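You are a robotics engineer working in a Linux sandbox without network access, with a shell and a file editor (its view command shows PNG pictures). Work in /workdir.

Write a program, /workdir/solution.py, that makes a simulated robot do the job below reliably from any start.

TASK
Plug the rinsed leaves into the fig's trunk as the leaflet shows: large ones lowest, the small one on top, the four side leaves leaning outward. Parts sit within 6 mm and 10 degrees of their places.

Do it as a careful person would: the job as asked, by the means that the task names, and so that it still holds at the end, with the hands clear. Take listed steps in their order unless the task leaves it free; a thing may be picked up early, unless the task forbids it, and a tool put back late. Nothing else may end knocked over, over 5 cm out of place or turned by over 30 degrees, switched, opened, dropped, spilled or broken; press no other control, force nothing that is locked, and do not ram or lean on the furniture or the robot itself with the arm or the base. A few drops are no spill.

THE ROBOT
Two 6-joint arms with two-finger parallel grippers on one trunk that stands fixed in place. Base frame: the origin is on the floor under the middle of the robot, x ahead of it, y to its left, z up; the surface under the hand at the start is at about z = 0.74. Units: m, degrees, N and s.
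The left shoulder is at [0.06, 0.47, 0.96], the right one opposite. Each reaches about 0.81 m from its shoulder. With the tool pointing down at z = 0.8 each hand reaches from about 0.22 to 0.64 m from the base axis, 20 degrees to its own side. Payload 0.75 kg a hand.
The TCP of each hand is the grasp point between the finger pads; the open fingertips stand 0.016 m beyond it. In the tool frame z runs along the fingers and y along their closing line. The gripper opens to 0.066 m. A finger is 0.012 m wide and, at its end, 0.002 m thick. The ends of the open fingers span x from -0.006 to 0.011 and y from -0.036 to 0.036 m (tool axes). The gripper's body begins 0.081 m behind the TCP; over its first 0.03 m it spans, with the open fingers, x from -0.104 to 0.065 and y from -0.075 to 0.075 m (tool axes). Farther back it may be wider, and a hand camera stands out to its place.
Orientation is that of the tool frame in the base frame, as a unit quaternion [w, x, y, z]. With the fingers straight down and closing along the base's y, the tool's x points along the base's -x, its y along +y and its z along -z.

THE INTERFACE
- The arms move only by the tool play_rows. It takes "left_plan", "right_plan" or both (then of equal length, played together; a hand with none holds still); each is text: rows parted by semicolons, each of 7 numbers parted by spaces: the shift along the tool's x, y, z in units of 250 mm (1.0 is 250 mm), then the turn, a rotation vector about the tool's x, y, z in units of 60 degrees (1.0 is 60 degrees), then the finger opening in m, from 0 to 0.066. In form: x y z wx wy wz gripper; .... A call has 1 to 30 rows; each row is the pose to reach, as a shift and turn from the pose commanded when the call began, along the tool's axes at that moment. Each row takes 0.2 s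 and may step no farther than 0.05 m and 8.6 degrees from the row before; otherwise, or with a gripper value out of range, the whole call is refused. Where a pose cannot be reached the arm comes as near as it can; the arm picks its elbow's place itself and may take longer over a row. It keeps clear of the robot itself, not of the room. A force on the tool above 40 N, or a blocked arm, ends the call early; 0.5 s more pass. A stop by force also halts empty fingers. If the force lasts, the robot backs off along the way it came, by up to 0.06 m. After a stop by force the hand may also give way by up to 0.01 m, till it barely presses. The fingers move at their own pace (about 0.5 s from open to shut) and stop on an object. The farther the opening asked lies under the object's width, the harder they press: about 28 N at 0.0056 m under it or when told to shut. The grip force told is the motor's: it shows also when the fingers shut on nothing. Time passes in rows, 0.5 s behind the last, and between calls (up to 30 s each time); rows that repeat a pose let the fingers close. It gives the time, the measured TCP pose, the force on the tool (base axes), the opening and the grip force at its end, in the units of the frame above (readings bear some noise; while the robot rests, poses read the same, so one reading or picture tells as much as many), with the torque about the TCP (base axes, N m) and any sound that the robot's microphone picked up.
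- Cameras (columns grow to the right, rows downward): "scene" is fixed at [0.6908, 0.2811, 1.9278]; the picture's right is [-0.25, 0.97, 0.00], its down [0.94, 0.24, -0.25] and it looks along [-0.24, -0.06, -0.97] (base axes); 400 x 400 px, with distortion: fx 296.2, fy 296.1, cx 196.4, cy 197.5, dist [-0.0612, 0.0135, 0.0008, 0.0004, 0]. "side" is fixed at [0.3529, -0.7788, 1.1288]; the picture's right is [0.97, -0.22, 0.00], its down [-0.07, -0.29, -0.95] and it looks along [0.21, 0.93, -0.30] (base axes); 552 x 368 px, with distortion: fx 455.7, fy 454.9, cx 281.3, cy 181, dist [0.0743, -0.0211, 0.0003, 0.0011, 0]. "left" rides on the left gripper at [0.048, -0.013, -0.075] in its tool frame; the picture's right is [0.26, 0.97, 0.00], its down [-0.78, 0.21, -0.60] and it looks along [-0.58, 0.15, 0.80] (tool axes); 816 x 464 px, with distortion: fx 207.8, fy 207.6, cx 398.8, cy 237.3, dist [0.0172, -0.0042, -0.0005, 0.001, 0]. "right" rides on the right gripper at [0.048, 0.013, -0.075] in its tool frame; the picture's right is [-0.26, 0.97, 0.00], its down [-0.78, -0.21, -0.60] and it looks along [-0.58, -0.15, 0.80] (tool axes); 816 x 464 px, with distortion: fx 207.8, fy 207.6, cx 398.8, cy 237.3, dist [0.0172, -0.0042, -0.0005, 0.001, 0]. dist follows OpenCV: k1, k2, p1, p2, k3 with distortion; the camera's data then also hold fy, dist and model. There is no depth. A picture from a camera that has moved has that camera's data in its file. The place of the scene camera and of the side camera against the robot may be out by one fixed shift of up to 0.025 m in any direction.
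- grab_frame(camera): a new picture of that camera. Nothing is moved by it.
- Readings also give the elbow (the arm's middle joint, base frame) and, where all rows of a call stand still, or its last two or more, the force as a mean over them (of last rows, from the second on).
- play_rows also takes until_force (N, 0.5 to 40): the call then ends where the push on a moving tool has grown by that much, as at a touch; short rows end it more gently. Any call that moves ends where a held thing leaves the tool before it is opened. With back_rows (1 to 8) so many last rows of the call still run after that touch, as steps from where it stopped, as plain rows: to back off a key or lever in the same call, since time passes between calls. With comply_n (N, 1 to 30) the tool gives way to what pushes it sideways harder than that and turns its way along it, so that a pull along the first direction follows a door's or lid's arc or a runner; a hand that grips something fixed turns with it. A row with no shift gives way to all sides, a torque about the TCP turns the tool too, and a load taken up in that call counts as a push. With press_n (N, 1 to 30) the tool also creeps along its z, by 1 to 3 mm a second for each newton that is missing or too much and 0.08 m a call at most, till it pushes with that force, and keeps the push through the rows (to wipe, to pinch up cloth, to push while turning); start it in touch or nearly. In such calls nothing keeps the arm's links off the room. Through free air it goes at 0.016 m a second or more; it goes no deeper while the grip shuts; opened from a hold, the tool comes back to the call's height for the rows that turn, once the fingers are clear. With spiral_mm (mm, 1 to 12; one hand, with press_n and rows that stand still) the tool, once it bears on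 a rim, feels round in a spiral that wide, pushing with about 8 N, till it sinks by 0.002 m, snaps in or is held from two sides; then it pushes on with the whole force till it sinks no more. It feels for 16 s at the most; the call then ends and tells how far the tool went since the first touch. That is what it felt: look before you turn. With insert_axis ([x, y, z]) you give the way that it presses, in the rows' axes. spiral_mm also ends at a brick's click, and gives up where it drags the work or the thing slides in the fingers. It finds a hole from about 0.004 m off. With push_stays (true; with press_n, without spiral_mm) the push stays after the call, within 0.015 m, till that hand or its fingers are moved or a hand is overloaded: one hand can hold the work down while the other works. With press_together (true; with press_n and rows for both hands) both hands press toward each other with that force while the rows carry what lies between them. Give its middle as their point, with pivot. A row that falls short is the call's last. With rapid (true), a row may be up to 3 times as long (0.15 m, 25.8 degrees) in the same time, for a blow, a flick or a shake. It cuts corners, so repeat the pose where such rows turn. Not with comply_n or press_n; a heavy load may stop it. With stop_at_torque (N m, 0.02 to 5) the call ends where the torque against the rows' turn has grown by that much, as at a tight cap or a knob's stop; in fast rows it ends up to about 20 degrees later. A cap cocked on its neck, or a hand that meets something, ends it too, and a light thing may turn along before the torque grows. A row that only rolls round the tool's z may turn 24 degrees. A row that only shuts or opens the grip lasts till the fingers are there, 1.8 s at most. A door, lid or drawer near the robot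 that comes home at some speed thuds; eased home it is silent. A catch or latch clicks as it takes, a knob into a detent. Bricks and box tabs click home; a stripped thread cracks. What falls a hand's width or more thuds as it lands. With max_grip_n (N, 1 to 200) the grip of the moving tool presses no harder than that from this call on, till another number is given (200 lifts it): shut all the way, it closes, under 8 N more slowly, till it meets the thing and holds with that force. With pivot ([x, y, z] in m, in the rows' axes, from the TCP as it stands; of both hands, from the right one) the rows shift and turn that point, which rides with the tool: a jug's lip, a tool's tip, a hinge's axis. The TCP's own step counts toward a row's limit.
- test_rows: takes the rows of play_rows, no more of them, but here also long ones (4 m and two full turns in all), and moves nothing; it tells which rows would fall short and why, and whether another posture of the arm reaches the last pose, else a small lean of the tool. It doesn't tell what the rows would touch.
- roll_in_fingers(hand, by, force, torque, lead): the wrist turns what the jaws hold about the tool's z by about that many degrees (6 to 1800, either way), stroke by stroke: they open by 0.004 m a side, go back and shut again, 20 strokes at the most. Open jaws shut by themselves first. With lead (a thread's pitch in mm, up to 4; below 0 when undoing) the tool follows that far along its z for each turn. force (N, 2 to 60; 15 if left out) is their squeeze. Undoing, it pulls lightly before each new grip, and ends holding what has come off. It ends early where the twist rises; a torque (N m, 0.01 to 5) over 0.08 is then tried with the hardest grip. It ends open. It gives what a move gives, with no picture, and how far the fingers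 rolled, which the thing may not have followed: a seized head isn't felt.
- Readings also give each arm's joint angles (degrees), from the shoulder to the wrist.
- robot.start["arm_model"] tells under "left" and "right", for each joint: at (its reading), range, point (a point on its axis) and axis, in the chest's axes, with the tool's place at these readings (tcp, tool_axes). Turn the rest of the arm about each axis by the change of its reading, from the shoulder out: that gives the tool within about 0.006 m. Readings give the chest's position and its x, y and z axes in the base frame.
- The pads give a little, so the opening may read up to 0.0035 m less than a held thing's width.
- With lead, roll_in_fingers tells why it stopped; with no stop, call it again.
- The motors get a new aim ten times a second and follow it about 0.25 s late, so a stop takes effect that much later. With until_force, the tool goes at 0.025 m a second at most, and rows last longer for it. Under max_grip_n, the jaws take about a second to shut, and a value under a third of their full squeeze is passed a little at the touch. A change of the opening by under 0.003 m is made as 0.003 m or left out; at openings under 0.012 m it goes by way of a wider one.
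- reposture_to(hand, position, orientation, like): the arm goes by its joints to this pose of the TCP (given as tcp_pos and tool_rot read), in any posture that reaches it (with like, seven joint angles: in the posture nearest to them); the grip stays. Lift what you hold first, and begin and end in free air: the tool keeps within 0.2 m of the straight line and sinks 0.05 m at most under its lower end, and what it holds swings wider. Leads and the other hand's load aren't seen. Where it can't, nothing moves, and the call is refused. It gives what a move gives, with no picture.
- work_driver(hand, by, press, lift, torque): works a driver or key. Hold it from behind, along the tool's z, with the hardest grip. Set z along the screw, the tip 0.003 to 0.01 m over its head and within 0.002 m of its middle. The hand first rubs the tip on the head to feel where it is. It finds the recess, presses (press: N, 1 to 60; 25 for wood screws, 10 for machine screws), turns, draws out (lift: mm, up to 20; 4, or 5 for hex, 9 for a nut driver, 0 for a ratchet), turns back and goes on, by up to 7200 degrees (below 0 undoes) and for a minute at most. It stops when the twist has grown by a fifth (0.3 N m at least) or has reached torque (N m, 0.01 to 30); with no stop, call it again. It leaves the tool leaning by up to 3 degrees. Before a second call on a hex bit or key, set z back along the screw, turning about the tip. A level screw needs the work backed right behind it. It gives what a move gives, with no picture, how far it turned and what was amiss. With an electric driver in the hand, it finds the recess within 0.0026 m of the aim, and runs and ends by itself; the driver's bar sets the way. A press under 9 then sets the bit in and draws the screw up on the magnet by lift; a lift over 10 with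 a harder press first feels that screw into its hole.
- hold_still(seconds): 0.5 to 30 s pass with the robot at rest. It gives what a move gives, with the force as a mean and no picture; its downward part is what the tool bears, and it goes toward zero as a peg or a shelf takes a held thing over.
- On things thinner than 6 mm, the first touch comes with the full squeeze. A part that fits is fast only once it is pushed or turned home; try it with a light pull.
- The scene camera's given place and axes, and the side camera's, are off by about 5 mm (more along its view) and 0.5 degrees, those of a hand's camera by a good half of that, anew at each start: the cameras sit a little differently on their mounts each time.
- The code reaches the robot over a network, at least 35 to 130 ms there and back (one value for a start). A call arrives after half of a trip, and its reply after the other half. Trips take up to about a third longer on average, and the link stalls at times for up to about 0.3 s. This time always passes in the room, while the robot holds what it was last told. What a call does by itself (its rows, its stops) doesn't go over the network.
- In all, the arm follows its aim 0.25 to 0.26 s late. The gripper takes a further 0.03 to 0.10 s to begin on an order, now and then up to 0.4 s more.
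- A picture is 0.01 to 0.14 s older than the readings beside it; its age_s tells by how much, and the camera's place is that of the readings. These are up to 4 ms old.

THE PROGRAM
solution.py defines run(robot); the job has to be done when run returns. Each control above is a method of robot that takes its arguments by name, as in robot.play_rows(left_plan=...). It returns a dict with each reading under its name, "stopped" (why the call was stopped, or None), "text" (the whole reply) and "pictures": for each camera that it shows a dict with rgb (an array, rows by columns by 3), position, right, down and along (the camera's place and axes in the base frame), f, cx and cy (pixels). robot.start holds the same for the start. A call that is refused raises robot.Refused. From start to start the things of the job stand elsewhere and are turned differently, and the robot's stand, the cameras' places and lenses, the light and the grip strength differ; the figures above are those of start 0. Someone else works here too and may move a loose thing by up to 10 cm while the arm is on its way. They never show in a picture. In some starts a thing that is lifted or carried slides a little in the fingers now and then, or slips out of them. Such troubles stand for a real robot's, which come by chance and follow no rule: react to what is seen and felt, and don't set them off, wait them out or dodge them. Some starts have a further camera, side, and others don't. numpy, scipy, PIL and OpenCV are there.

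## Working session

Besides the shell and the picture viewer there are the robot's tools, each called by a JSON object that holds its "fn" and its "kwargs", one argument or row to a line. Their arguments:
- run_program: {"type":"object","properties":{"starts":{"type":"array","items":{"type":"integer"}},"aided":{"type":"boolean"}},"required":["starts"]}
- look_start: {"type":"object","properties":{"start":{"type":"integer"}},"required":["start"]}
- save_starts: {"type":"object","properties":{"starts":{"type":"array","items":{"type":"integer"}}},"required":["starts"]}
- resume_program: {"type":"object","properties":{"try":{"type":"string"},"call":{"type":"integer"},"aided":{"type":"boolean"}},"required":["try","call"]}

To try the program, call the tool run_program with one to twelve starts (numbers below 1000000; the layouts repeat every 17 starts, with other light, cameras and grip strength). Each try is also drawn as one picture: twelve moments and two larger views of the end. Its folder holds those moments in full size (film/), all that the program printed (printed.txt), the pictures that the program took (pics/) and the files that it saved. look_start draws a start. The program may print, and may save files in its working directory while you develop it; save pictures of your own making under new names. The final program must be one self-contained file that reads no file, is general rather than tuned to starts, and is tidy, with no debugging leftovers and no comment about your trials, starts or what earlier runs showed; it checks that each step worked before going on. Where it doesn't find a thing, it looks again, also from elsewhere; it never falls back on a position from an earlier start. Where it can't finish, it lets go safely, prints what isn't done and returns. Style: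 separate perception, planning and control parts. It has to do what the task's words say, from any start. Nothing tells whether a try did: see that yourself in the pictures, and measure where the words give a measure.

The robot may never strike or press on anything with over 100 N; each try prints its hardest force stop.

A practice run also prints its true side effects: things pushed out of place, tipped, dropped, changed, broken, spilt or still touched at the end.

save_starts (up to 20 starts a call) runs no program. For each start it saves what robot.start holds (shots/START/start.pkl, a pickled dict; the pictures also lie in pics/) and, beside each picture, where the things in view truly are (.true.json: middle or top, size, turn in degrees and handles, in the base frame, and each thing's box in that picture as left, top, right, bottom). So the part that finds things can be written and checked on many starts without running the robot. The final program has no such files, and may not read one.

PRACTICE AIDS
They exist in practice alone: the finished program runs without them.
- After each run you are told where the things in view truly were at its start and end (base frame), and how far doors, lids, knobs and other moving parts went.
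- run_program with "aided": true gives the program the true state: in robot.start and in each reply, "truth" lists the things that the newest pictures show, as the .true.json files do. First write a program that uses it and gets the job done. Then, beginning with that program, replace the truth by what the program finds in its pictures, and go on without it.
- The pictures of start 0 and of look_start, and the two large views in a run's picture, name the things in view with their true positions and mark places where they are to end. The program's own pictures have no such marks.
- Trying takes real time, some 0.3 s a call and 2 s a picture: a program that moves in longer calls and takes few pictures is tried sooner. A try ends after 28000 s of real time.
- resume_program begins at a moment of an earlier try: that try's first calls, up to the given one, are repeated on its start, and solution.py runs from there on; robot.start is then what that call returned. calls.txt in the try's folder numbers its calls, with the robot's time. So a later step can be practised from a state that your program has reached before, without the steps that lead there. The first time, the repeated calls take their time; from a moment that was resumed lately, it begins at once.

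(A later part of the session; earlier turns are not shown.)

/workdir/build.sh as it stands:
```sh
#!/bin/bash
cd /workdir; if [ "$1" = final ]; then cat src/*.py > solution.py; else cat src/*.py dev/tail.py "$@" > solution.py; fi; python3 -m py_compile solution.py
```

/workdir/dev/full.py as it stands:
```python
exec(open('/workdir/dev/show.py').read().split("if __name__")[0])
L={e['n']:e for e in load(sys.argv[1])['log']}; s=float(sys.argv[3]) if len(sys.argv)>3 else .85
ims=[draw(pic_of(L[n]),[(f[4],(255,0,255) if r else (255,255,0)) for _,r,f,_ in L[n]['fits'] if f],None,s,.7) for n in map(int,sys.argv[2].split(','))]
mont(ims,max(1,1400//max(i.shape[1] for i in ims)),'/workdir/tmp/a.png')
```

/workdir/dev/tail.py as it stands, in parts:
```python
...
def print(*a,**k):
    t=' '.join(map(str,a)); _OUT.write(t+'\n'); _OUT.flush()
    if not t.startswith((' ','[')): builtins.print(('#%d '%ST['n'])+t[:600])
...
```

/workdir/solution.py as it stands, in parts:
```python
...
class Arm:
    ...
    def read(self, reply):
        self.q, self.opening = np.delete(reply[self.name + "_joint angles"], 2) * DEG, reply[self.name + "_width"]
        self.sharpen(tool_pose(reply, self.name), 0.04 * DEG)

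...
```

```bash
cd /workdir; python3 - <<'E'
import glob
for k,f in enumerate(sorted(glob.glob('src/*.py'))):
    s=open(f).read().strip('\n')+'\n'
    open(f,'w').write(('\n\n' if k else '')+s)
E
./build.sh final; python3 - <<'E'
import re
s=open('/workdir/solution.py').read()
print(len(s.splitlines()), '\n\n\n\n' in s, re.findall(r'[^\n]\n\n(?:def|class|# ===|@).*',s), [l for l in s.splitlines() if l!=l.rstrip()])
E
./build.sh
```

```text
1895 False ['y\n\ndef unit(v):', 'e\n\nclass Picture:', 's\n\ndef spread(shift, turn):', 's\n\ndef tool_pose(reply, name):', 'b\n\nclass Worker:'] []
```

{"fn": "run_program", "kwargs": {
  "starts": [74,75,76,77,78,79,80,81,82,83,84,85]
}}

```text
start 74: the program ran to its end; ended at 1225 s after 784 calls; force stops 0; side effects: none; picture: runs/033_start74/film.png
truly, at the start (base frame, m): potted fig trunk middle [0.582, -0.028, 0.829], turned -66.0 degrees; medium fig leaf middle [0.513, 0.351, 0.8], turned 18.0 degrees; small fig leaf middle [0.524, 0.244, 0.801], turned 18.0 degrees; large fig leaf middle [0.598, 0.158, 0.795], turned 18.0 degrees; large fig leaf middle [0.546, -0.189, 0.795], turned -27.0 degrees; medium fig leaf middle [0.479, -0.273, 0.8], turned -27.0 degrees; drying block middle [0.47, -0.209, 0.751], turned -117.0 degrees
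truly, at the end (base frame, m): potted fig trunk middle [0.557, -0.005, 0.829], turned -26.0 degrees; medium fig leaf middle [0.584, 0.054, 0.923], turned 63.0 degrees; small fig leaf middle [0.248, 0.191, 0.744], turned -48.0 degrees; large fig leaf middle [0.48, 0.035, 0.891], turned 154.0 degrees; large fig leaf middle [0.634, -0.044, 0.891], turned -26.0 degrees; medium fig leaf middle [0.527, -0.064, 0.923], turned -116.0 degrees; drying block middle [0.471, -0.209, 0.751], turned -117.0 degrees; drying block middle [0.511, 0.24, 0.751], turned -72.0 degrees
erves.
#221 Trying again: the right arm was stopped: stopped in row 5 (left hand): the arm was blocked; the commanded pose is now the measured one.
#222 Trying again: the left arm is being held back.
#223 Trying again: the left arm is being held back.
#226 Trying again: the left arm is being held back.
#228 Trying again: the left arm is being held back.
#230 Trying again: the left arm is being held back.
#232 Trying again: the left arm is being held back.
#234 Trying again: the left arm is being held back.
#236 Trying again: the left arm is being held back.
#238 Trying again: the left arm is being held back.
#240 Trying again: the left arm is being held back.
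#241 Trying again: the left arm is being held back.
#242 Trying again: the left arm is being held back.
#243 Trying again: the left arm is being held back.
#244 Trying again: the left arm is being held back.
#245 Trying again: the left arm is being held back.
#246 Trying again: the left arm is being held back.
#247 Trying again: the left arm is being held back.
#248 Trying again: the left arm is being held back.
#249 Trying again: the left arm is being held back.
#250 Trying again: the left arm is being held back.
#251 Trying again: the left arm is being held back.
#252 Trying again: the left arm is being held back.
#253 Trying again: the left arm is being held back.
#254 Trying again: the left arm is being held back.
#255 Trying again: the left arm is being held back.
#256 Trying again: the left arm is being held back.
#257 Trying again: the left arm is being held back.
#258 Trying again: the left arm is being held back.
#259 Trying again: the left arm is being held back.
#260 Trying again: the left arm is being held back.
#261 Trying again: the left arm is being held back.
#262 Trying again: the left arm is being held back.
#263 Trying again: the left arm is being held back.
#264 Trying again: the left arm is being held back.
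#265 Trying again: the left arm is being held back.
#266 Trying again: the left arm is being held back.
#267 Trying again: the left arm is being held back.
#268 Trying again: the left arm is being held back.
#269 Trying again: the left arm is being held back.
#270 Trying again: the left arm is being held back.
#271 Trying again: the left arm is being held back.
#272 Trying again: the left arm is being held back.
#273 Trying again: the left arm is being held back.
#273 undone ['small leaf of the long block'] back False [36. 38.] END calls 784 pics 273 t 1224.7 real 1328 cpu 177

start 75: the program ran to its end; ended at 1256 s after 656 calls; force stops 0; side effects: none; picture: runs/033_start75/film.png
truly, at the start (base frame, m): potted fig trunk middle [0.606, -0.098, 0.829], turned -114.0 degrees; medium fig leaf middle [0.52, 0.344, 0.8], turned 21.0 degrees; small fig leaf middle [0.536, 0.238, 0.801], turned 21.0 degrees; large fig leaf middle [0.615, 0.156, 0.795], turned 21.0 degrees; large fig leaf middle [0.58, -0.29, 0.795], turned -31.0 degrees; medium fig leaf middle [0.509, -0.37, 0.8], turned -31.0 degrees; drying block middle [0.503, -0.305, 0.751], turned -121.0 degrees; drying block middle [0.523, 0.233, 0.751], turned -69.0 degrees
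truly, at the end (base frame, m): potted fig trunk middle [0.575, -0.07, 0.829], turned -114.0 degrees; medium fig leaf middle [0.514, -0.046, 0.923], turned 156.0 degrees; small fig leaf middle [0.59, -0.048, 0.832], turned 86.0 degrees; large fig leaf middle [0.608, 0.01, 0.891], turned 66.0 degrees; large fig leaf middle [0.54, -0.149, 0.891], turned -114.0 degrees; medium fig leaf middle [0.636, -0.096, 0.923], turned -24.0 degrees; drying block middle [0.503, -0.306, 0.751], turned -121.0 degrees; drying block middle [0.522, 0.233, 0.751], turned -69.0 degrees
#227 Trying again: the grip on the small leaf of the long block no longer serves.
#230 Trying again: the small leaf of the long block lies out of reach.
#238 Trying again: the small leaf of the long block lies out of reach.
#241 Trying again: the small leaf of the long block lies out of reach.
#246 Trying again: the small leaf of the long block is not where it was expected.
#249 Trying again: the small leaf of the long block lies out of reach.
#254 Trying again: the small leaf of the long block lies out of reach.
#257 Trying again: the small leaf of the long block lies out of reach.
#260 Trying again: the small leaf of the long block lies out of reach.
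#278 undone ['small leaf of the long block'] back True [32.  0.] END calls 656 pics 278 t 1255.5 real 1382 cpu 236

start 76: the program ran to its end; ended at 878 s after 581 calls; force stops 0; side effects: none; picture: runs/033_start76/film.png
truly, at the start (base frame, m): potted fig trunk middle [0.62, -0.049, 0.829], turned -123.0 degrees; medium fig leaf middle [0.431, 0.319, 0.8], turned 5.0 degrees; small fig leaf middle [0.417, 0.212, 0.801], turned 5.0 degrees; large fig leaf middle [0.471, 0.112, 0.795], turned 5.0 degrees; large fig leaf middle [0.545, -0.227, 0.795], turned -26.0 degrees; medium fig leaf middle [0.48, -0.312, 0.8], turned -26.0 degrees; drying block middle [0.403, 0.211, 0.751], turned -85.0 degrees; drying block middle [0.47, -0.248, 0.751], turned -116.0 degrees
truly, at the end (base frame, m): potted fig trunk middle [0.596, -0.04, 0.829], turned -125.0 degrees; medium fig leaf middle [0.541, -0.004, 0.923], turned 145.0 degrees; small fig leaf middle [0.584, -0.032, 0.957], turned 145.0 degrees; large fig leaf middle [0.644, 0.032, 0.891], turned 55.0 degrees; large fig leaf middle [0.549, -0.112, 0.891], turned -125.0 degrees; medium fig leaf middle [0.649, -0.079, 0.923], turned -35.0 degrees; drying block middle [0.403, 0.211, 0.751], turned -85.0 degrees; drying block middle [0.47, -0.247, 0.751], turned -116.0 degrees
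#251 undone [] back True [25.  3.] END calls 581 pics 251 t 878.1 real 1138 cpu 132

start 77: the program ran to its end; ended at 803 s after 550 calls; force stops 0; side effects: none; picture: runs/033_start77/film.png
truly, at the start (base frame, m): potted fig trunk middle [0.604, -0.066, 0.829], turned -108.0 degrees; medium fig leaf middle [0.517, 0.358, 0.8], turned 31.0 degrees; small fig leaf middle [0.551, 0.256, 0.801], turned 31.0 degrees; large fig leaf middle [0.643, 0.188, 0.795], turned 31.0 degrees; large fig leaf middle [0.588, -0.316, 0.795], turned 36.0 degrees; medium fig leaf middle [0.633, -0.414, 0.8], turned 36.0 degrees; drying block middle [0.539, 0.248, 0.751], turned -59.0 degrees
truly, at the end (base frame, m): potted fig trunk middle [0.573, -0.052, 0.829], turned -119.0 degrees; medium fig leaf middle [0.516, -0.02, 0.923], turned 151.0 degrees; small fig leaf middle [0.56, -0.045, 0.957], turned 151.0 degrees; large fig leaf middle [0.613, 0.025, 0.891], turned 61.0 degrees; large fig leaf middle [0.534, -0.128, 0.891], turned -119.0 degrees; medium fig leaf middle [0.63, -0.085, 0.923], turned -29.0 degrees; drying block middle [0.539, 0.248, 0.751], turned -60.0 degrees
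#247 undone [] back True [26. 11.] END calls 550 pics 247 t 803.2 real 1081 cpu 118

start 78: the program ran to its end; ended at 1352 s after 827 calls; force stops 0; side effects: none; picture: runs/033_start78/film.png
truly, at the start (base frame, m): potted fig trunk middle [0.602, -0.083, 0.829], turned -124.0 degrees; medium fig leaf middle [0.493, 0.327, 0.8], turned -14.0 degrees; small fig leaf middle [0.446, 0.23, 0.801], turned -14.0 degrees; large fig leaf middle [0.464, 0.118, 0.795], turned -14.0 degrees; large fig leaf middle [0.538, -0.266, 0.795], turned 7.0 degrees; medium fig leaf middle [0.53, -0.373, 0.8], turned 7.0 degrees; drying block middle [0.432, 0.234, 0.751], turned -104.0 degrees; drying block middle [0.486, -0.325, 0.751], turned -83.0 degrees
truly, at the end (base frame, m): potted fig trunk middle [0.583, -0.074, 0.829], turned -119.0 degrees; medium fig leaf middle [0.526, -0.043, 0.923], turned 151.0 degrees; small fig leaf middle [0.57, -0.068, 0.957], turned 151.0 degrees; large fig leaf middle [0.625, 0.001, 0.891], turned 61.0 degrees; large fig leaf middle [0.542, -0.15, 0.891], turned -119.0 degrees; medium fig leaf middle [0.641, -0.105, 0.923], turned -29.0 degrees; drying block middle [0.432, 0.234, 0.751], turned -104.0 degrees; drying block middle [0.486, -0.326, 0.751], turned -83.0 degrees
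#222 Trying again: the grip on the small leaf of the long block no longer serves.
#272 Trying again: the pot is not where it was expected.
#280 Trying again: there is no free way for the left arm.
#350 undone [] back True [20.  4.] END calls 827 pics 350 t 1352.3 real 1614 cpu 221

start 79: the program ran to its end; ended at 783 s after 498 calls; force stops 0; side effects: none; picture: runs/033_start79/film.png
truly, at the start (base frame, m): potted fig trunk middle [0.583, -0.018, 0.829], turned -104.0 degrees; medium fig leaf middle [0.486, 0.242, 0.8], turned -27.0 degrees; small fig leaf middle [0.418, 0.159, 0.801], turned -27.0 degrees; large fig leaf middle [0.411, 0.045, 0.795], turned -27.0 degrees; large fig leaf middle [0.499, -0.191, 0.795], turned -11.0 degrees; medium fig leaf middle [0.458, -0.29, 0.8], turned -11.0 degrees; drying block middle [0.432, -0.231, 0.751], turned -101.0 degrees; drying block middle [0.405, 0.165, 0.751], turned -117.0 degrees
truly, at the end (base frame, m): potted fig trunk middle [0.582, -0.008, 0.829], turned -104.0 degrees; medium fig leaf middle [0.518, 0.007, 0.923], turned 166.0 degrees; small fig leaf middle [0.568, -0.003, 0.957], turned 166.0 degrees; large fig leaf middle [0.604, 0.076, 0.891], turned 76.0 degrees; large fig leaf middle [0.559, -0.091, 0.891], turned -104.0 degrees; medium fig leaf middle [0.645, -0.023, 0.923], turned -14.0 degrees; drying block middle [0.403, 0.166, 0.751], turned -116.0 degrees; drying block middle [0.431, -0.231, 0.751], turned -101.0 degrees
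#221 undone [] back True [8. 1.] END calls 498 pics 221 t 782.9 real 994 cpu 102

start 80: the program ran to its end; ended at 772 s after 515 calls; force stops 0; side effects: none; picture: runs/033_start80/film.png
truly, at the start (base frame, m): potted fig trunk middle [0.628, -0.093, 0.829], turned -60.0 degrees; medium fig leaf middle [0.518, 0.262, 0.8], turned -6.0 degrees; small fig leaf middle [0.483, 0.16, 0.801], turned -6.0 degrees; large fig leaf middle [0.515, 0.051, 0.795], turned -6.0 degrees; large fig leaf middle [0.48, -0.252, 0.795], turned -33.0 degrees; medium fig leaf middle [0.405, -0.328, 0.8], turned -33.0 degrees; drying block middle [0.469, 0.162, 0.751], turned -96.0 degrees; drying block middle [0.403, -0.264, 0.751], turned -123.0 degrees
truly, at the end (base frame, m): potted fig trunk middle [0.626, -0.098, 0.829], turned -60.0 degrees; medium fig leaf middle [0.682, -0.065, 0.923], turned 30.0 degrees; small fig leaf middle [0.638, -0.09, 0.957], turned 31.0 degrees; large fig leaf middle [0.58, -0.024, 0.891], turned 120.0 degrees; large fig leaf middle [0.668, -0.173, 0.891], turned -59.0 degrees; medium fig leaf middle [0.57, -0.132, 0.923], turned -150.0 degrees; drying block middle [0.403, -0.263, 0.751], turned -124.0 degrees; drying block middle [0.468, 0.163, 0.751], turned -97.0 degrees
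#230 undone [] back True [9. 0.] END calls 515 pics 230 t 772.4 real 1004 cpu 110

start 81: the program ran to its end; ended at 799 s after 517 calls; force stops 0; side effects: none; picture: runs/033_start81/film.png
truly, at the start (base frame, m): potted fig trunk middle [0.642, -0.076, 0.829], turned -97.0 degrees; medium fig leaf middle [0.512, 0.307, 0.8], turned -7.0 degrees; small fig leaf middle [0.475, 0.206, 0.801], turned -7.0 degrees; large fig leaf middle [0.505, 0.096, 0.795], turned -7.0 degrees; large fig leaf middle [0.587, -0.256, 0.795], turned 10.0 degrees; medium fig leaf middle [0.584, -0.363, 0.8], turned 10.0 degrees; drying block middle [0.461, 0.208, 0.751], turned -97.0 degrees; drying block middle [0.538, -0.318, 0.751], turned -80.0 degrees
truly, at the end (base frame, m): potted fig trunk middle [0.617, -0.078, 0.829], turned -93.0 degrees; medium fig leaf middle [0.683, -0.083, 0.923], turned -3.0 degrees; small fig leaf middle [0.632, -0.08, 0.957], turned -3.0 degrees; large fig leaf middle [0.621, 0.008, 0.891], turned 87.0 degrees; large fig leaf middle [0.614, -0.165, 0.891], turned -93.0 degrees; medium fig leaf middle [0.552, -0.074, 0.923], turned 177.0 degrees; drying block middle [0.46, 0.21, 0.751], turned -98.0 degrees; drying block middle [0.539, -0.318, 0.751], turned -80.0 degrees
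#220 undone [] back True [29.  4.] END calls 517 pics 220 t 798.7 real 1032 cpu 98

start 82: the program ran to its end; ended at 852 s after 564 calls; force stops 0; side effects: none; picture: runs/033_start82/film.png
truly, at the start (base frame, m): potted fig trunk middle [0.613, -0.089, 0.829], turned -113.0 degrees; medium fig leaf middle [0.455, 0.26, 0.8], turned 25.0 degrees; small fig leaf middle [0.479, 0.155, 0.801], turned 25.0 degrees; large fig leaf middle [0.563, 0.078, 0.795], turned 25.0 degrees; large fig leaf middle [0.604, -0.287, 0.795], turned -25.0 degrees; medium fig leaf middle [0.541, -0.373, 0.8], turned -25.0 degrees; drying block middle [0.466, 0.149, 0.751], turned -65.0 degrees; drying block middle [0.529, -0.31, 0.751], turned -115.0 degrees
truly, at the end (base frame, m): potted fig trunk middle [0.602, -0.082, 0.829], turned -116.0 degrees; medium fig leaf middle [0.542, -0.056, 0.923], turned 154.0 degrees; small fig leaf middle [0.589, -0.077, 0.957], turned 154.0 degrees; large fig leaf middle [0.639, -0.004, 0.891], turned 64.0 degrees; large fig leaf middle [0.563, -0.159, 0.891], turned -116.0 degrees; medium fig leaf middle [0.662, -0.109, 0.923], turned -26.0 degrees; drying block middle [0.466, 0.149, 0.751], turned -65.0 degrees; drying block middle [0.528, -0.311, 0.751], turned -115.0 degrees
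#239 undone [] back True [12.  1.] END calls 564 pics 239 t 851.5 real 1094 cpu 111

start 83: the program ran to its end; ended at 835 s after 543 calls; force stops 0; side effects: none; picture: runs/033_start83/film.png
truly, at the start (base frame, m): potted fig trunk middle [0.614, -0.071, 0.829], turned -116.0 degrees; medium fig leaf middle [0.447, 0.284, 0.8], turned 23.0 degrees; small fig leaf middle [0.466, 0.178, 0.801], turned 23.0 degrees; large fig leaf middle [0.547, 0.098, 0.795], turned 23.0 degrees; large fig leaf middle [0.585, -0.223, 0.795], turned -29.0 degrees; medium fig leaf middle [0.517, -0.305, 0.8], turned -29.0 degrees; drying block middle [0.453, 0.173, 0.751], turned -67.0 degrees; drying block middle [0.509, -0.241, 0.751], turned -119.0 degrees
truly, at the end (base frame, m): potted fig trunk middle [0.596, -0.055, 0.829], turned -127.0 degrees; medium fig leaf middle [0.543, -0.016, 0.923], turned 143.0 degrees; small fig leaf middle [0.584, -0.047, 0.957], turned 143.0 degrees; large fig leaf middle [0.646, 0.015, 0.891], turned 53.0 degrees; large fig leaf middle [0.545, -0.125, 0.891], turned -127.0 degrees; medium fig leaf middle [0.647, -0.096, 0.923], turned -37.0 degrees; drying block middle [0.452, 0.173, 0.751], turned -67.0 degrees; drying block middle [0.508, -0.242, 0.751], turned -119.0 degrees
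#250 undone [] back True [31.  9.] END calls 543 pics 250 t 835.2 real 1088 cpu 121

start 84: the program ran to its end; ended at 943 s after 633 calls; force stops 0; side effects: none; picture: runs/033_start84/film.png
truly, at the start (base frame, m): potted fig trunk middle [0.597, -0.082, 0.829], turned -116.0 degrees; medium fig leaf middle [0.489, 0.326, 0.8], turned -25.0 degrees; small fig leaf middle [0.423, 0.241, 0.801], turned -25.0 degrees; large fig leaf middle [0.419, 0.127, 0.795], turned -25.0 degrees; large fig leaf middle [0.543, -0.305, 0.795], turned 32.0 degrees; medium fig leaf middle [0.582, -0.405, 0.8], turned 32.0 degrees; drying block middle [0.41, 0.247, 0.751], turned -115.0 degrees; drying block middle [0.522, -0.381, 0.751], turned -58.0 degrees
truly, at the end (base frame, m): potted fig trunk middle [0.584, -0.084, 0.829], turned -124.0 degrees; medium fig leaf middle [0.528, -0.049, 0.923], turned 146.0 degrees; small fig leaf middle [0.571, -0.077, 0.957], turned 146.0 degrees; large fig leaf middle [0.631, -0.012, 0.891], turned 56.0 degrees; large fig leaf middle [0.534, -0.155, 0.891], turned -124.0 degrees; medium fig leaf middle [0.639, -0.119, 0.923], turned -34.0 degrees; drying block middle [0.412, 0.248, 0.751], turned -115.0 degrees
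#237 Trying again: the right arm was stopped: stopped in row 25 (right hand): the held thing left the tool; the commanded pose is now the measured one.
#279 undone [] back True [21.  7.] END calls 633 pics 279 t 942.6 real 1220 cpu 133

start 85: the program ran to its end; ended at 757 s after 493 calls; force stops 0; side effects: none; picture: runs/033_start85/film.png
truly, at the start (base frame, m): potted fig trunk middle [0.593, -0.051, 0.829], turned -85.0 degrees; medium fig leaf middle [0.523, 0.287, 0.8], turned 10.0 degrees; small fig leaf middle [0.518, 0.18, 0.801], turned 10.0 degrees; large fig leaf middle [0.579, 0.084, 0.795], turned 10.0 degrees; large fig leaf middle [0.521, -0.213, 0.795], turned 1.0 degrees; medium fig leaf middle [0.501, -0.318, 0.8], turned 1.0 degrees
truly, at the end (base frame, m): potted fig trunk middle [0.593, -0.057, 0.829], turned -84.0 degrees; medium fig leaf middle [0.658, -0.049, 0.923], turned 6.0 degrees; small fig leaf middle [0.607, -0.055, 0.957], turned 6.0 degrees; large fig leaf middle [0.583, 0.029, 0.891], turned 96.0 degrees; large fig leaf middle [0.602, -0.143, 0.891], turned -84.0 degrees; medium fig leaf middle [0.527, -0.063, 0.923], turned -174.0 degrees; drying block middle [0.464, -0.266, 0.751], turned -90.0 degrees; drying block middle [0.503, 0.178, 0.751], turned -80.0 degrees
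#216 undone [] back True [9. 0.] END calls 493 pics 216 t 756.9 real 998 cpu 105
```

```bash
cd /workdir; for s in 74 75 78; do echo == $s; n=$(grep -n "no longer serves" runs/033_start$s/trace.txt | head -1 | cut -d: -f1); sed -n "$((n-32)),$((n+28))p" runs/033_start$s/trace.txt | cut -c1-210; done
```

```text
== 74
    glide r [ 0.3  0.7 -2.8  0.2] F [ 7.  3. -5.]
    glide r [-0.2 -1.  -2.   0.5] F [ 6.  2. -5.]
   #198 r sees pot: True n230 s0.97 m2 [-1.2  0.   0.2 -0.1  0.7  1.2]
   #198 r sees medium leaf: True n75 s0.89 m1 [ 0.2 -0.1 -0.4  0.   2.5  0.6]
   #199 l sees pot: True n307 s0.90 m1 [ 0.3  0.5  0.1  0.1 -0.4 -0.2]
   #199 l sees medium leaf: True n178 s0.67 m0 [ 0.3 -0.1 -0.2 -0.2  0.1 -0.6]
[c428 t628 r868 cpu95] survey 
   #200 s sees pot: True n271 s0.79 m0 [ 0.1  0.3  0.2  0.1 -0.1  0. ]
   #200 s sees long block: True n145 s0.91 m0 [-0.1 -0.1  0.3  0.  -0.  -0. ]
   #200 s sees short block: True n65 s0.75 m0 [ 0.1  0.1  0.   0.  -0.   0. ]
[c429 t628 r870 cpu95] plant small leaf of the long block
[c429 t628 r870 cpu95] draw small leaf of the long block
 [c429 t628 r870 cpu95] take left small leaf of the long block long block
 [c429 t628 r870 cpu95] travel left
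   #201 l sees long block: True n260 s0.80 m1 [-2.3 -1.8 -3.5  1.   1.4  0.2]
    glide l [-0.8 -0.9 -1.6  0.4] F [-3.  1.  2.]
    settle [-0.8 -0.9 -1.6  0.4] x2 [-0.5 -0.7  0.2  1. ]
   #202 l sees long block: True n254 s0.76 m0 [-0.2 -0.3  0.6 -0.   0.   0. ]
    glide l [-2.9  0.9  1.   0.2] F [-6.  2.  2.]
    settle [-2.9  0.9  1.   0.2] x1 [-0.8  0.6 -0.1  0.6]
   #203 l sees long block: True n235 s0.85 m0 [ 0.1  0.1  0.1  0.  -0.1 -0. ]
    glide l [ 0.2 -0.3  0.5  0.3] F [-5.  1.  2.]
   #204 l sees long block: True n233 s0.77 m0 [-0.2  0.3  0.  -0.  -0.1 -0.1]
    grip l 0 -> 0.007
    glide l [-2.   0.  -2.2  0.6] F [ 4. -1. -4.]
   #205 l sees small leaf : True n159 s0.84 WIDE(0.80) m2 [ 1.8 -0.1 -0.4 -0.1 -2.   0.2]
   #205 l sees long block: True n77 s1.00 m0 [ 1.5  0.2  0.4  0.2 -0.3  0.1]
[c444 t658 r897 cpu97] line_up small leaf of the long block
 [c444 t658 r897 cpu97] travel left
   #206 l sees pot: True n201 s0.85 m1 [-2.9 -1.2  1.3 -1.   0.3 -0.3]
 [c447 t669 r908 cpu98] check_hold small leaf of the long block
   #207 l sees small leaf : True n164 s0.78 m0 [-0.2  0.3  0.  -0.5  0.1  0.1]
Trying again: the grip on the small leaf of the long block no longer serves.
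[c448 t669 r911 cpu98] recover 
 [c448 t669 r911 cpu98] withdraw right
 [c448 t669 r911 cpu98] rest right
 [c450 t675 r916 cpu98] withdraw left
 [c450 t675 r916 cpu98] rest left
 [c453 t686 r925 cpu98] withdraw right
 [c453 t686 r925 cpu98] rest right
 [c454 t687 r926 cpu98] withdraw left
 [c454 t687 r926 cpu98] rest left
[c455 t688 r927 cpu98] survey 
   #208 s sees pot: True n299 s0.84 m0 [ 0.1  0.1  0.1  0.1 -0.  -0. ]
   #208 s sees long block: True n115 s0.89 m2 [ 0.2 -0.1  0.2 -0.  -0.1 -0. ]
   #208 s sees short block: True n75 s0.80 m0 [ 0.1  0.1  0.1  0.  -0.   0. ]
[c456 t688 r928 cpu99] plant small leaf of the long block
[c456 t688 r928 cpu99] hand_over small leaf of the long block
 [c456 t688 r928 cpu99] travel left
 [c457 t693 r932 cpu99] check_hold small leaf of the long block
   #209 l sees small leaf : True n113 s0.71 m0 [ 0.  -0.1  0.1 -0.2  0.1 -0. ]
 [c458 t693 r933 cpu99] take right small leaf of the long block small leaf of the long block
 [c458 t693 r933 cpu99] travel right
   #210 l sees small leaf : True n112 s0.71 m0 [ 0.  -0.  -0.  -0.2  0.  -0. ]
   #210 l sees right hand: True n72 s0.61 m10 [ -0.3 -12.1 -16.4   4.2  -3.   -1. ]
   #211 r sees small leaf : False n81 s0.00 m0 [ 0.  0.  0. -0.  0. -0.]
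   #211 r sees left hand: False n145 s0.10 m3 [-0.7 -2.3  1.8 -0.7  0.3  0.3]
    held az -100 pitch 46 roll -2 pad [-0.1 -1.4 19.8]
    glide r [-0.2  0.3 -1.7  0.2] F [-3. -3.  2.]
   #212 l sees small leaf : True n125 s0.73 m0 [ 0.  -0.   0.  -0.1  0.  -0.1]
   #212 l sees right hand: True n111 s0.67 m5 [ 1.2 -4.2 -0.1  0.5  0.6  1.4]
== 75
   #218 l sees right hand: True n109 s0.68 m1 [-0.4  0.1  0.3  0.1  0.2 -0.2]
   #219 r sees small leaf : True n107 s0.94 m0 [-0.  -0.  -0.   0.  -0.1  0. ]
   #219 r sees left hand: True n156 s0.65 m2 [-0.4 -0.4  0.2  0.   0.1  0.2]
    held az -26 pitch -89 roll 1 pad [ -0.   -1.7 -11.7]
    settle [ 1.5 -2.9  0.8  0.2] x1 [ 0.1 -0.2 -1.1  0.2]
   #220 l sees small leaf : True n130 s0.83 WIDE(0.79) m2 [ 1.3 -1.3  1.5 -0.4  0.4 -0.3]
   #220 l sees right hand: True n140 s0.62 m1 [-0.1 -0.1 -0.3 -0.2  0.1  0.3]
   #221 r sees small leaf : True n104 s0.96 m0 [-0.  -0.  -0.   0.  -0.1  0. ]
   #221 r sees left hand: True n153 s0.58 m4 [ 0.6 -0.5 -1.1 -0.2 -0.4  0.1]
    held az -31 pitch -89 roll 1 pad [ -0.   -1.5 -12.1]
    settle [ 0.8 -1.7 -0.6  1. ] x2 [ 0.6 -0.2 -0.4  1.2]
   #222 l sees small leaf : True n131 s0.87 m1 [ 0.3 -0.   0.3 -0.1  0.1 -0. ]
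   #222 l sees right hand: True n110 s0.72 m0 [-0.1  0.   0.  -0.   0.1  0. ]
   #223 r sees small leaf : True n103 s0.93 m0 [-0.  -0.  -0.   0.  -0.1  0. ]
   #223 r sees left hand: True n155 s0.45 m2 [-0.  -0.5 -0.2 -0.   0.1  0.2]
    held az -32 pitch -89 roll 1 pad [ -0.1  -1.4 -12.1]
    settle [ 0.9 -0.3  0.5  1.4] x1 [-0.7 -0.9 -0.3  0.9]
    grip l 0 -> 0.0073
 [c466 t672 r926 cpu97] let_go right
    grip r 0.02 -> 0.0201
    glide r [-0.9  0.6  2.6  0.3] F [ 2.  6. -2.]
    glide r [-0.2  0.2  1.2  0.5] F [ 3.  4. -3.]
   #224 l sees small leaf : True n120 s0.85 m0 [-0.  -0.3  0.2 -0.7  0.4  0.1]
   #224 l sees right hand: True n60 s0.65 m0 [ 1.5  0.   0.1  0.1  0.  -0.1]
   #225 r sees small leaf : True n86 s0.86 m2 [ 0.7 -1.3  0.6  0.8  0.1 -0.1]
   #225 r sees left hand: False n201 s0.40 m1 [-0.6 -0.   0.3 -0.2  0.4 -0.1]
    held az 105 pitch 44 roll -0 pad [ 0.5 -0.9 18.2]
[c471 t678 r936 cpu98] line_up small leaf of the long block
 [c471 t678 r936 cpu98] travel left
   #226 l sees pot: True n218 s0.80 m1 [-3.4  4.1 -0.3  0.6 -0.5  0.2]
 [c473 t686 r944 cpu99] check_hold small leaf of the long block
   #227 l sees small leaf : True n48 s0.63 WIDE(0.30) m4 [-2.7  8.9  0.8 16.3  5.9  2.2]
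Trying again: the grip on the small leaf of the long block no longer serves.
[c474 t686 r946 cpu99] recover 
 [c474 t686 r946 cpu99] withdraw right
 [c474 t686 r946 cpu99] rest right
 [c476 t692 r950 cpu99] withdraw left
    grip l 0.016 -> 0.0158
 [c477 t694 r952 cpu99] rest left
 [c479 t698 r954 cpu99] withdraw right
 [c479 t698 r954 cpu99] rest right
 [c480 t699 r955 cpu99] withdraw left
 [c480 t699 r955 cpu99] rest left
[c481 t700 r955 cpu99] survey 
   #228 s sees pot: True n333 s0.86 m0 [ 0.2  0.1 -0.  -0.  -0.1 -0.1]
   #228 s sees long block: True n105 s0.93 m0 [-0.1  0.   0.1  0.  -0.  -0. ]
   #228 s sees short block: True n87 s0.77 m0 [-0.1 -0.1  0.2 -0.  -0.   0. ]
[c482 t700 r956 cpu99] plant small leaf of the long block
[c482 t700 r956 cpu99] pick_up small leaf of the long block
[c482 t700 r956 cpu99] find_fallen small leaf of the long block
   #229 s sees small leaf : False n90 s0.54 m1 [ 4.2 -7.9  2.9 -7.2 -3.2  1. ]
[c483 t700 r960 cpu102] search small leaf of the long block
 [c483 t700 r960 cpu102] view right
   #230 r sees small leaf : True n119 s0.86 m0 [ 0.2 -0.4 -1.1 -1.   1.6 -6.1]
Trying again: the small leaf of the long block lies out of reach.
[c486 t712 r979 cpu111] recover 
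 [c486 t712 r979 cpu111] withdraw left
 [c486 t712 r979 cpu111] rest left
 [c487 t722 r982 cpu111] withdraw right
 [c487 t722 r982 cpu111] rest right
 [c490 t732 r988 cpu112] withdraw left
== 78
   #211 r sees medium leaf: True n56 s0.96 m1 [ 0.2 -0.1  0.3  0.4  2.7 -0.2]
   #212 l sees pot: True n335 s0.91 m1 [ 0.6  0.4  0.2  0.1 -0.3  0.2]
   #212 l sees medium leaf: True n141 s0.90 m0 [ 0.1 -0.1 -0.3  0.1  0.1  0.1]
[c486 t703 r921 cpu98] survey 
   #213 s sees pot: True n166 s0.84 m0 [-0.1 -0.2  0.4  0.1  0.1 -0. ]
   #213 s sees long block: True n113 s0.71 m0 [-0.   0.1  0.1  0.   0.   0. ]
   #213 s sees short block: True n67 s0.82 m0 [ 0.  -0.1 -0.1 -0.  -0.   0. ]
[c487 t703 r922 cpu99] plant small leaf of the long block
[c487 t703 r922 cpu99] draw small leaf of the long block
 [c487 t703 r922 cpu99] take left small leaf of the long block long block
 [c487 t703 r922 cpu99] travel left
   #214 l sees long block: True n246 s0.75 m1 [-1.3 -5.4 -0.8 -0.1  1.5  0.1]
    glide l [-1.6  0.2 -1.9  0.5] F [-2.  0.  1.]
    settle [-1.6  0.2 -1.9  0.5] x1 [ 0.2 -0.4  0.1  0.5]
   #215 l sees long block: True n225 s0.77 m0 [-0.1 -0.3  0.3 -0.   0.   0. ]
    glide l [-0.4  0.4  0.5  0.2] F [1. 1. 2.]
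   #216 l sees long block: True n218 s0.78 m0 [-0.1 -0.3  0.2 -0.1 -0.1 -0. ]
    glide l [-0.5  0.5  0.1  0.3] F [ 1. -1.  3.]
   #217 l sees long block: True n204 s0.76 m0 [ 0.1  0.1  0.1 -0.  -0.  -0. ]
    grip l 0 -> 0.0073
    glide l [-0.1  0.4 -0.6  0.1] F [ 6. -1. -4.]
   #218 l sees small leaf : True n134 s0.87 m1 [-0.3  0.1 -0.6 -1.7 -1.1 -1.9]
   #218 l sees long block: True n84 s0.69 m0 [ 0.1  0.  -0.  -0.   0.   0.1]
[c500 t729 r945 cpu101] line_up small leaf of the long block
 [c500 t729 r945 cpu101] travel left
   #219 l sees pot: True n220 s0.88 m0 [-3.4  3.6  2.5  0.5  0.7 -0.3]
 [c504 t744 r961 cpu101] check_hold small leaf of the long block
   #220 l sees small leaf : True n119 s0.88 WIDE(0.61) m4 [ 1.   5.9 -5.9  8.5 -1.9 -1.7]
    glide l [ 0.1 -0.2  1.6  0.3] F [-0. -1.  3.]
   #221 l sees pot: True n224 s0.85 m0 [ 0.4  0.1  0.4  0.1 -0.1 -0.1]
 [c507 t748 r966 cpu102] check_hold small leaf of the long block
   #222 l sees small leaf : True n127 s0.86 m0 [ 0.   0.5  0.   2.6 -0.2 -0.5]
Trying again: the grip on the small leaf of the long block no longer serves.
[c508 t748 r968 cpu102] recover 
 [c508 t748 r968 cpu102] withdraw right
 [c508 t748 r968 cpu102] rest right
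 [c510 t754 r973 cpu103] withdraw left
 [c510 t754 r973 cpu103] rest left
 [c513 t764 r981 cpu103] withdraw right
 [c513 t764 r981 cpu103] rest right
 [c514 t765 r981 cpu103] withdraw left
 [c514 t765 r981 cpu103] rest left
[c515 t766 r982 cpu103] survey 
   #223 s sees pot: True n335 s0.84 m0 [ 0.2  0.1  0.2  0.  -0.   0.1]
   #223 s sees long block: True n90 s1.00 m0 [-0.1 -0.1  0.3  0.   0.   0. ]
   #223 s sees short block: True n67 s0.90 m0 [-0.  -0.1 -0.1 -0.1 -0.  -0. ]
[c516 t766 r983 cpu103] plant small leaf of the long block
[c516 t766 r983 cpu103] hand_over small leaf of the long block
 [c516 t766 r984 cpu104] travel left
 [c517 t771 r988 cpu104] check_hold small leaf of the long block
   #224 l sees small leaf : True n119 s0.80 m5 [ 0.6  0.   0.1 -0.1 -0.2  0.2]
 [c518 t771 r990 cpu104] take right small leaf of the long block small leaf of the long block
 [c518 t771 r990 cpu104] travel right
   #225 l sees small leaf : True n116 s0.81 m1 [ 0.3 -0.1  0.1 -0.3 -0.1 -0.2]
   #225 l sees right hand: True n20 s0.95 WIDE(0.44) m0 [ 0.2 -1.7 -1.1  0.2  0.6  0.4]
   #226 r sees small leaf : True n76 s0.89 WIDE(0.78) m2 [ 0.9  0.6 -2.1 -1.1 -0.8 -0.8]
   #226 r sees left hand: True n176 s0.58 m1 [-2.2  0.4 -0.7 -0.4  1.1 -0.3]
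    held az -102 pitch 36 roll -2 pad [-0.8 -3.3 25.9]
    glide r [-1.  -0.4  0.6  0.3] F [1. 0. 3.]
   #227 l sees small leaf : True n125 s0.87 WIDE(0.73) m2 [ 0.4  0.6 -3.1  5.2 -2.   2.6]
   #227 l sees right hand: True n82 s0.56 m6 [-0.8 -2.6 -2.2 -1.5 -1.8 -0.6]
```

```bash
cd /workdir; s=74; n=$(grep -n "no longer serves" runs/033_start$s/trace.txt | head -1 | cut -d: -f1); sed -n "$((n+28)),$((n+130))p" runs/033_start$s/trace.txt | cut -c1-330 | grep -v -E "^ \[.*(rest|withdraw)"; python3 dev/full.py 33:74 207,210,211,213 .8
```

```text
   #212 l sees right hand: True n111 s0.67 m5 [ 1.2 -4.2 -0.1  0.5  0.6  1.4]
   #213 r sees small leaf : False n93 s0.00 m0 [-0.   0.1  0.1 -0.  -0.  -0. ]
   #213 r sees left hand: False n145 s0.12 m1 [-0.7 -0.2  1.5 -0.2  0.3  0.1]
    held az -100 pitch 46 roll -2 pad [-0.1 -1.5 19.8]
    glide r [-0.2  0.6 -1.8  0.3] F [-4. -5.  3.]
   #214 l sees small leaf : True n102 s0.76 WIDE(0.55) m8 [  0.2  -6.8  -0.7 -23.5   2.    6.4]
   #214 l sees right hand: True n127 s0.63 m4 [-1.   1.1  3.7 -0.1  0.   1.3]
   #215 r sees small leaf : False n100 s0.15 m8 [ 0.4 -4.4 -4.4  2.5 -0.   1.1]
   #215 r sees left hand: False n125 s0.12 m1 [-0.6  0.1  1.  -0.   0.3 -0.1]
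    held az -114 pitch 69 roll -4 pad [-0.9 -3.3 20.9]
    glide r [-1.  -1.  -0.1  0.6] F [-7. -9.  3.]
    settle [-18.5 -12.8   1.1   1.9] x4 [ 0.3 -1.8 -0.7  0.2]
   #216 l sees small leaf : True n133 s0.69 m1 [ 0.1  0.2  0.1 -0.3 -0.3  0.8]
   #216 l sees right hand: True n147 s0.38 m3 [ 0.2  1.   4.8  0.  -0.8  1.4]
   #217 r sees small leaf : False n84 s0.05 m0 [ 0.1 -0.9 -1.   0.6  0.  -0. ]
   #217 r sees left hand: False n120 s0.12 m3 [ 0.7 -2.  -1.2 -0.6 -0.3  0.6]
    held az -116 pitch 69 roll -5 pad [-0.9 -3.5 20.8]
    settle [-17.6  -8.7   1.2   3. ] x8 [-1.9  0.1  0.1  1. ]
   #218 l sees small leaf : True n126 s0.85 WIDE(0.55) m3 [-1.8 -7.2  2.4 -8.2  2.  -0.9]
   #218 l sees right hand: True n144 s0.39 m1 [ 0.2  1.3  1.6 -0.2  0.6  0.2]
   #219 r sees small leaf : False n80 s0.00 m0 [-0. -0. -0.  0. -0. -0.]
   #219 r sees left hand: False n121 s0.17 m3 [ 0.9 -1.5 -1.4 -0.5 -0.6  0.5]
    held az -108 pitch 50 roll -4 pad [ 0.2  1.  18.8]
    settle [-6.7 -8.1 -0.1 17.2] x8 [ 1.6 -1.5 -0.7  1.1]
   #220 l sees small leaf : True n138 s0.67 m0 [-0.  -0.3  0.  -1.3 -0.1  0.2]
   #220 l sees right hand: True n139 s0.49 m6 [ 2.4 -0.4 -2.3 -0.2  1.4 -2.1]
   #221 r sees small leaf : False n88 s0.04 m0 [-0.   0.2  0.1 -0.3  0.   0. ]
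   #221 r sees left hand: False n130 s0.19 m0 [-0.1  0.4  0.   0.1  0.1 -0.1]
    held az -108 pitch 51 roll -5 pad [ 0.3  0.9 18.8]
   !! 495 stopped in row 5 (left hand): the arm was blocked; the commanded pose is now the measured one | t: 743.1 left_tcp_pos: [0.4205, 0.1167, 0.9608]  left_ft_force: [0.9, 0.7, -0.3] left_mean force: [11.13, 17.7, 1.99]  left_width: 0.0078  left_joint angles: [43.0, 13.9, 0.0, 129.6, -5.3, -43.6, 95.9]  right_tcp_pos: [0.390
Trying again: the right arm was stopped: stopped in row 5 (left hand): the arm was blocked; the commanded pose is now the measured one.
[c495 t743 r997 cpu105] recover 
    glide r [ 4.6  1.6 11.3  1.5] F [ 5.  6. -5.]
    glide r [ 3.9  1.3 12.4  1.7] F [ 5.  5. -6.]
[c502 t760 r1010 cpu105] survey 
   #222 s sees pot: True n296 s0.83 m0 [ 0.   0.   0.1  0.1 -0.1 -0. ]
   #222 s sees long block: True n115 s0.84 m1 [ 0.1 -0.1  0.2 -0.  -0.  -0. ]
   #222 s sees short block: True n75 s0.79 m0 [ 0.   0.1  0.1  0.  -0.   0. ]
[c503 t760 r1011 cpu106] plant small leaf of the long block
[c503 t760 r1011 cpu106] hand_over small leaf of the long block
 [c503 t760 r1012 cpu106] travel left
Trying again: the left arm is being held back.
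[c504 t766 r1017 cpu106] recover 
[c508 t775 r1024 cpu107] survey 
   #223 s sees pot: True n294 s0.86 m0 [ 0.   0.1 -0.1  0.  -0.1 -0. ]
   #223 s sees long block: True n115 s0.87 m1 [ 0.1 -0.1  0.2 -0.  -0.  -0. ]
   #223 s sees short block: True n75 s0.77 m0 [ 0.   0.1  0.1  0.  -0.   0. ]
[c509 t775 r1025 cpu107] plant small leaf of the long block
[c509 t775 r1025 cpu107] hand_over small leaf of the long block
 [c509 t775 r1025 cpu107] travel left
Trying again: the left arm is being held back.
[c510 t780 r1029 cpu107] recover 
    glide l [59.2 54.6 -0.2  9.2] F [ 5. -4. -4.]
    glide l [53.7 51.7 -1.6  9.5] F [ 2. -2.  2.]
[c516 t795 r1040 cpu107] survey 
   #224 s sees pot: True n295 s0.83 m0 [ 0.   0.   0.   0.1 -0.  -0. ]
   #224 s sees long block: True n115 s0.87 m1 [ 0.1 -0.   0.1 -0.  -0.  -0. ]
   #224 s sees short block: True n75 s0.77 m0 [ 0.   0.1  0.1  0.  -0.   0. ]
[c517 t795 r1042 cpu108] lay_down small leaf of the long block
    grip l 0.026000000000000002 -> 0.0255
[c518 t799 r1047 cpu109] recover 
    glide l [23.2 36.2  1.3  9.5] F [ 4. -1.  0.]
    glide l [15.8 34.1  2.9  9.4] F [-1. -2. -3.]
    glide l [21.5 36.3  2.3  9.5] F [4. 0. 1.]
    glide l [19.2 34.3 -4.1  9.5] F [-0. -2. -3.]
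[c526 t816 r1055 cpu109] survey 
   #225 s sees pot: True n294 s0.85 m0 [ 0.   0.   0.1  0.1 -0.  -0. ]
   #225 s sees long block: True n115 s0.85 m0 [ 0.1 -0.   0.1 -0.  -0.  -0. ]
   #225 s sees short block: True n75 s0.76 m0 [ 0.   0.1  0.1  0.  -0.   0. ]
[c527 t816 r1056 cpu109] plant small leaf of the long block
```

View /workdir/tmp/a.png

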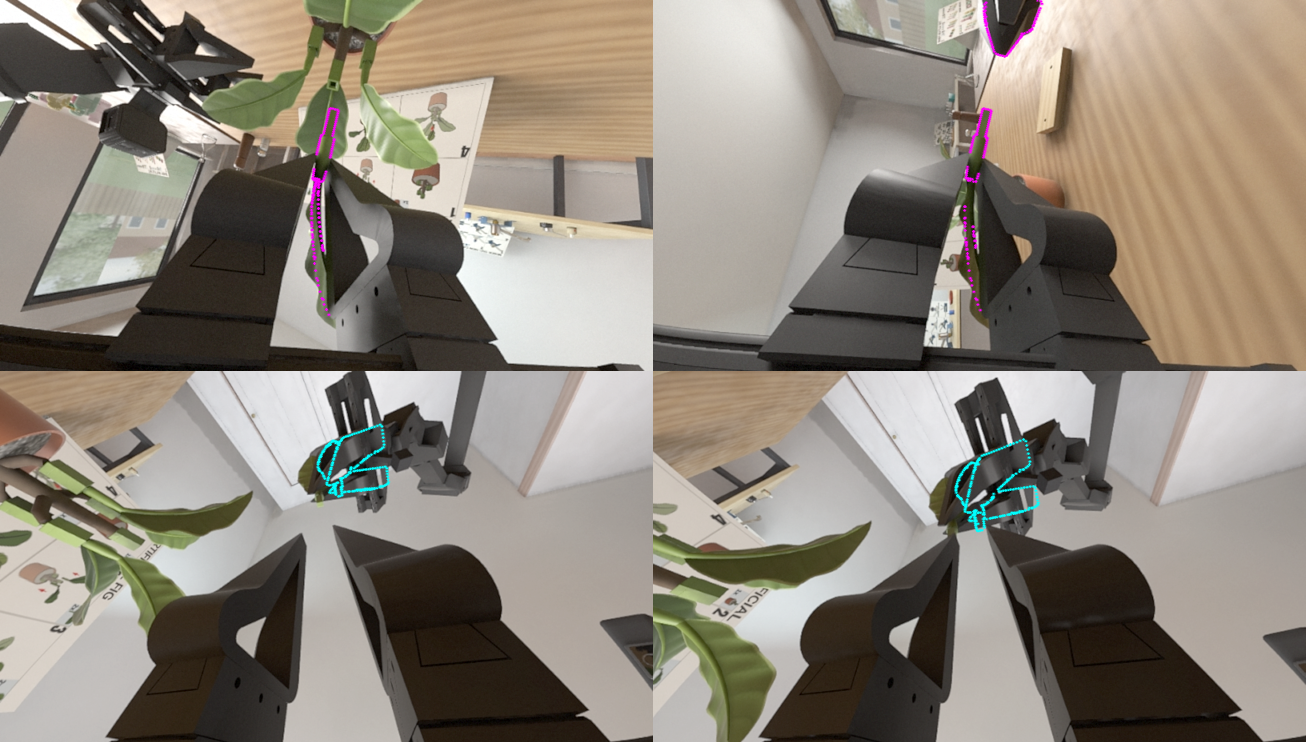

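View /workdir/runs/033_start74/film.png

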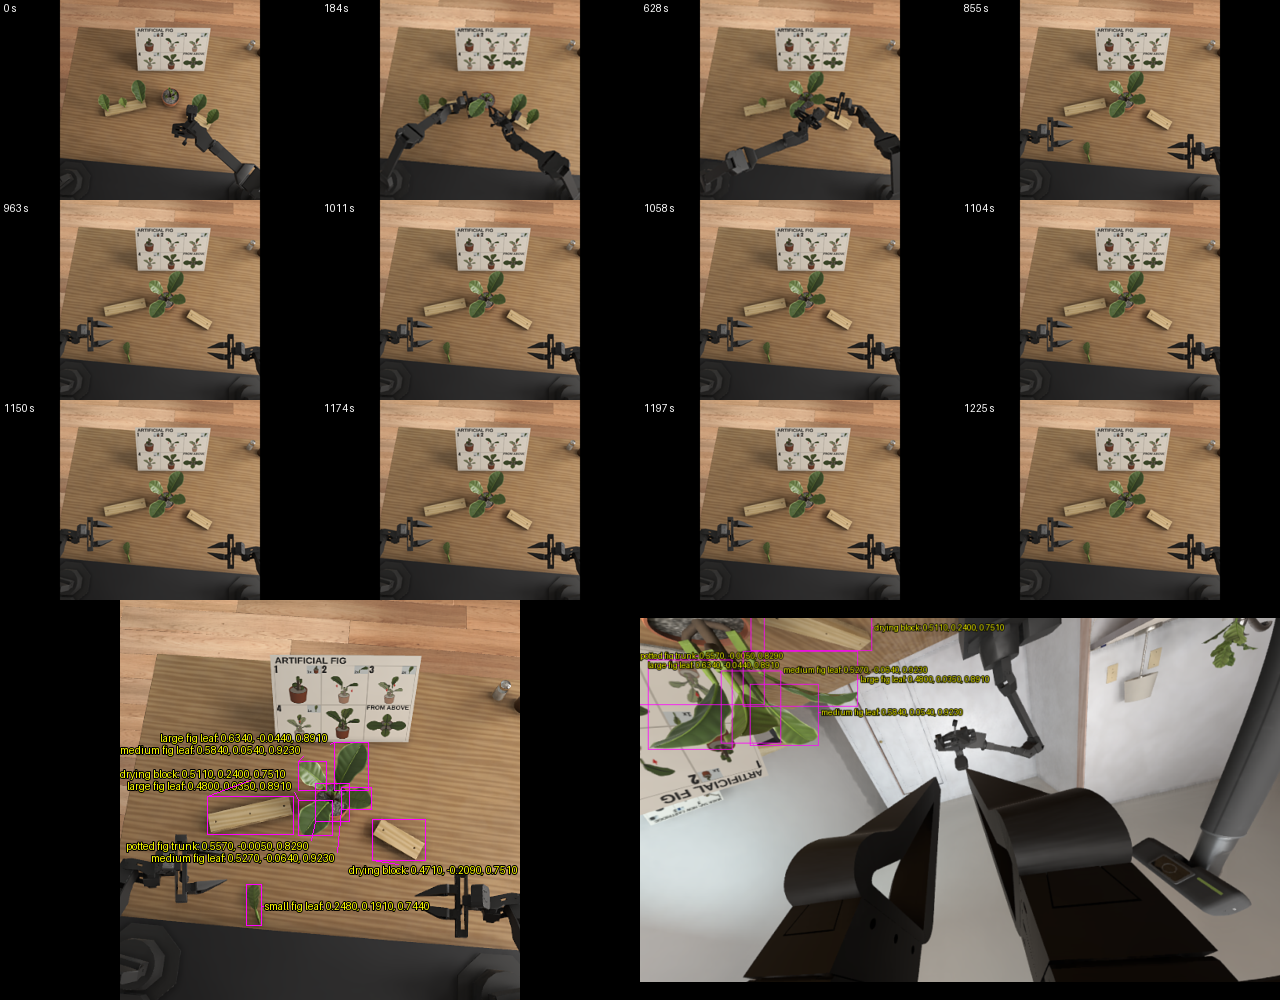

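```bash
cd /workdir; python3 dev/full.py 33:75 224,225,226,227,230,233 .8; grep -n "^4[67][0-9]" runs/033_start75/calls.txt | cut -c1-200 | head -20; ls runs/033_start75
```

```text
460:460 665.1 s grab_frame
461:461 666.7 s play_rows
462:462 668.1 s play_rows
463:463 668.2 s grab_frame
464:464 668.7 s grab_frame
465:465 670.4 s play_rows
466:466 672.0 s play_rows
467:467 673.5 s play_rows
468:468 675.9 s play_rows
469:469 677.9 s play_rows
470:470 678.0 s grab_frame
471:471 678.4 s grab_frame
472:472 685.8 s play_rows
473:473 685.8 s grab_frame
474:474 686.2 s grab_frame
475:475 691.0 s play_rows
476:476 691.9 s reposture_to
477:477 693.9 s play_rows
478:478 697.3 s play_rows
479:479 698.2 s reposture_to
calls.txt
film
film.png
log.pkl
pics
printed.txt
solution.py
trace.txt
```

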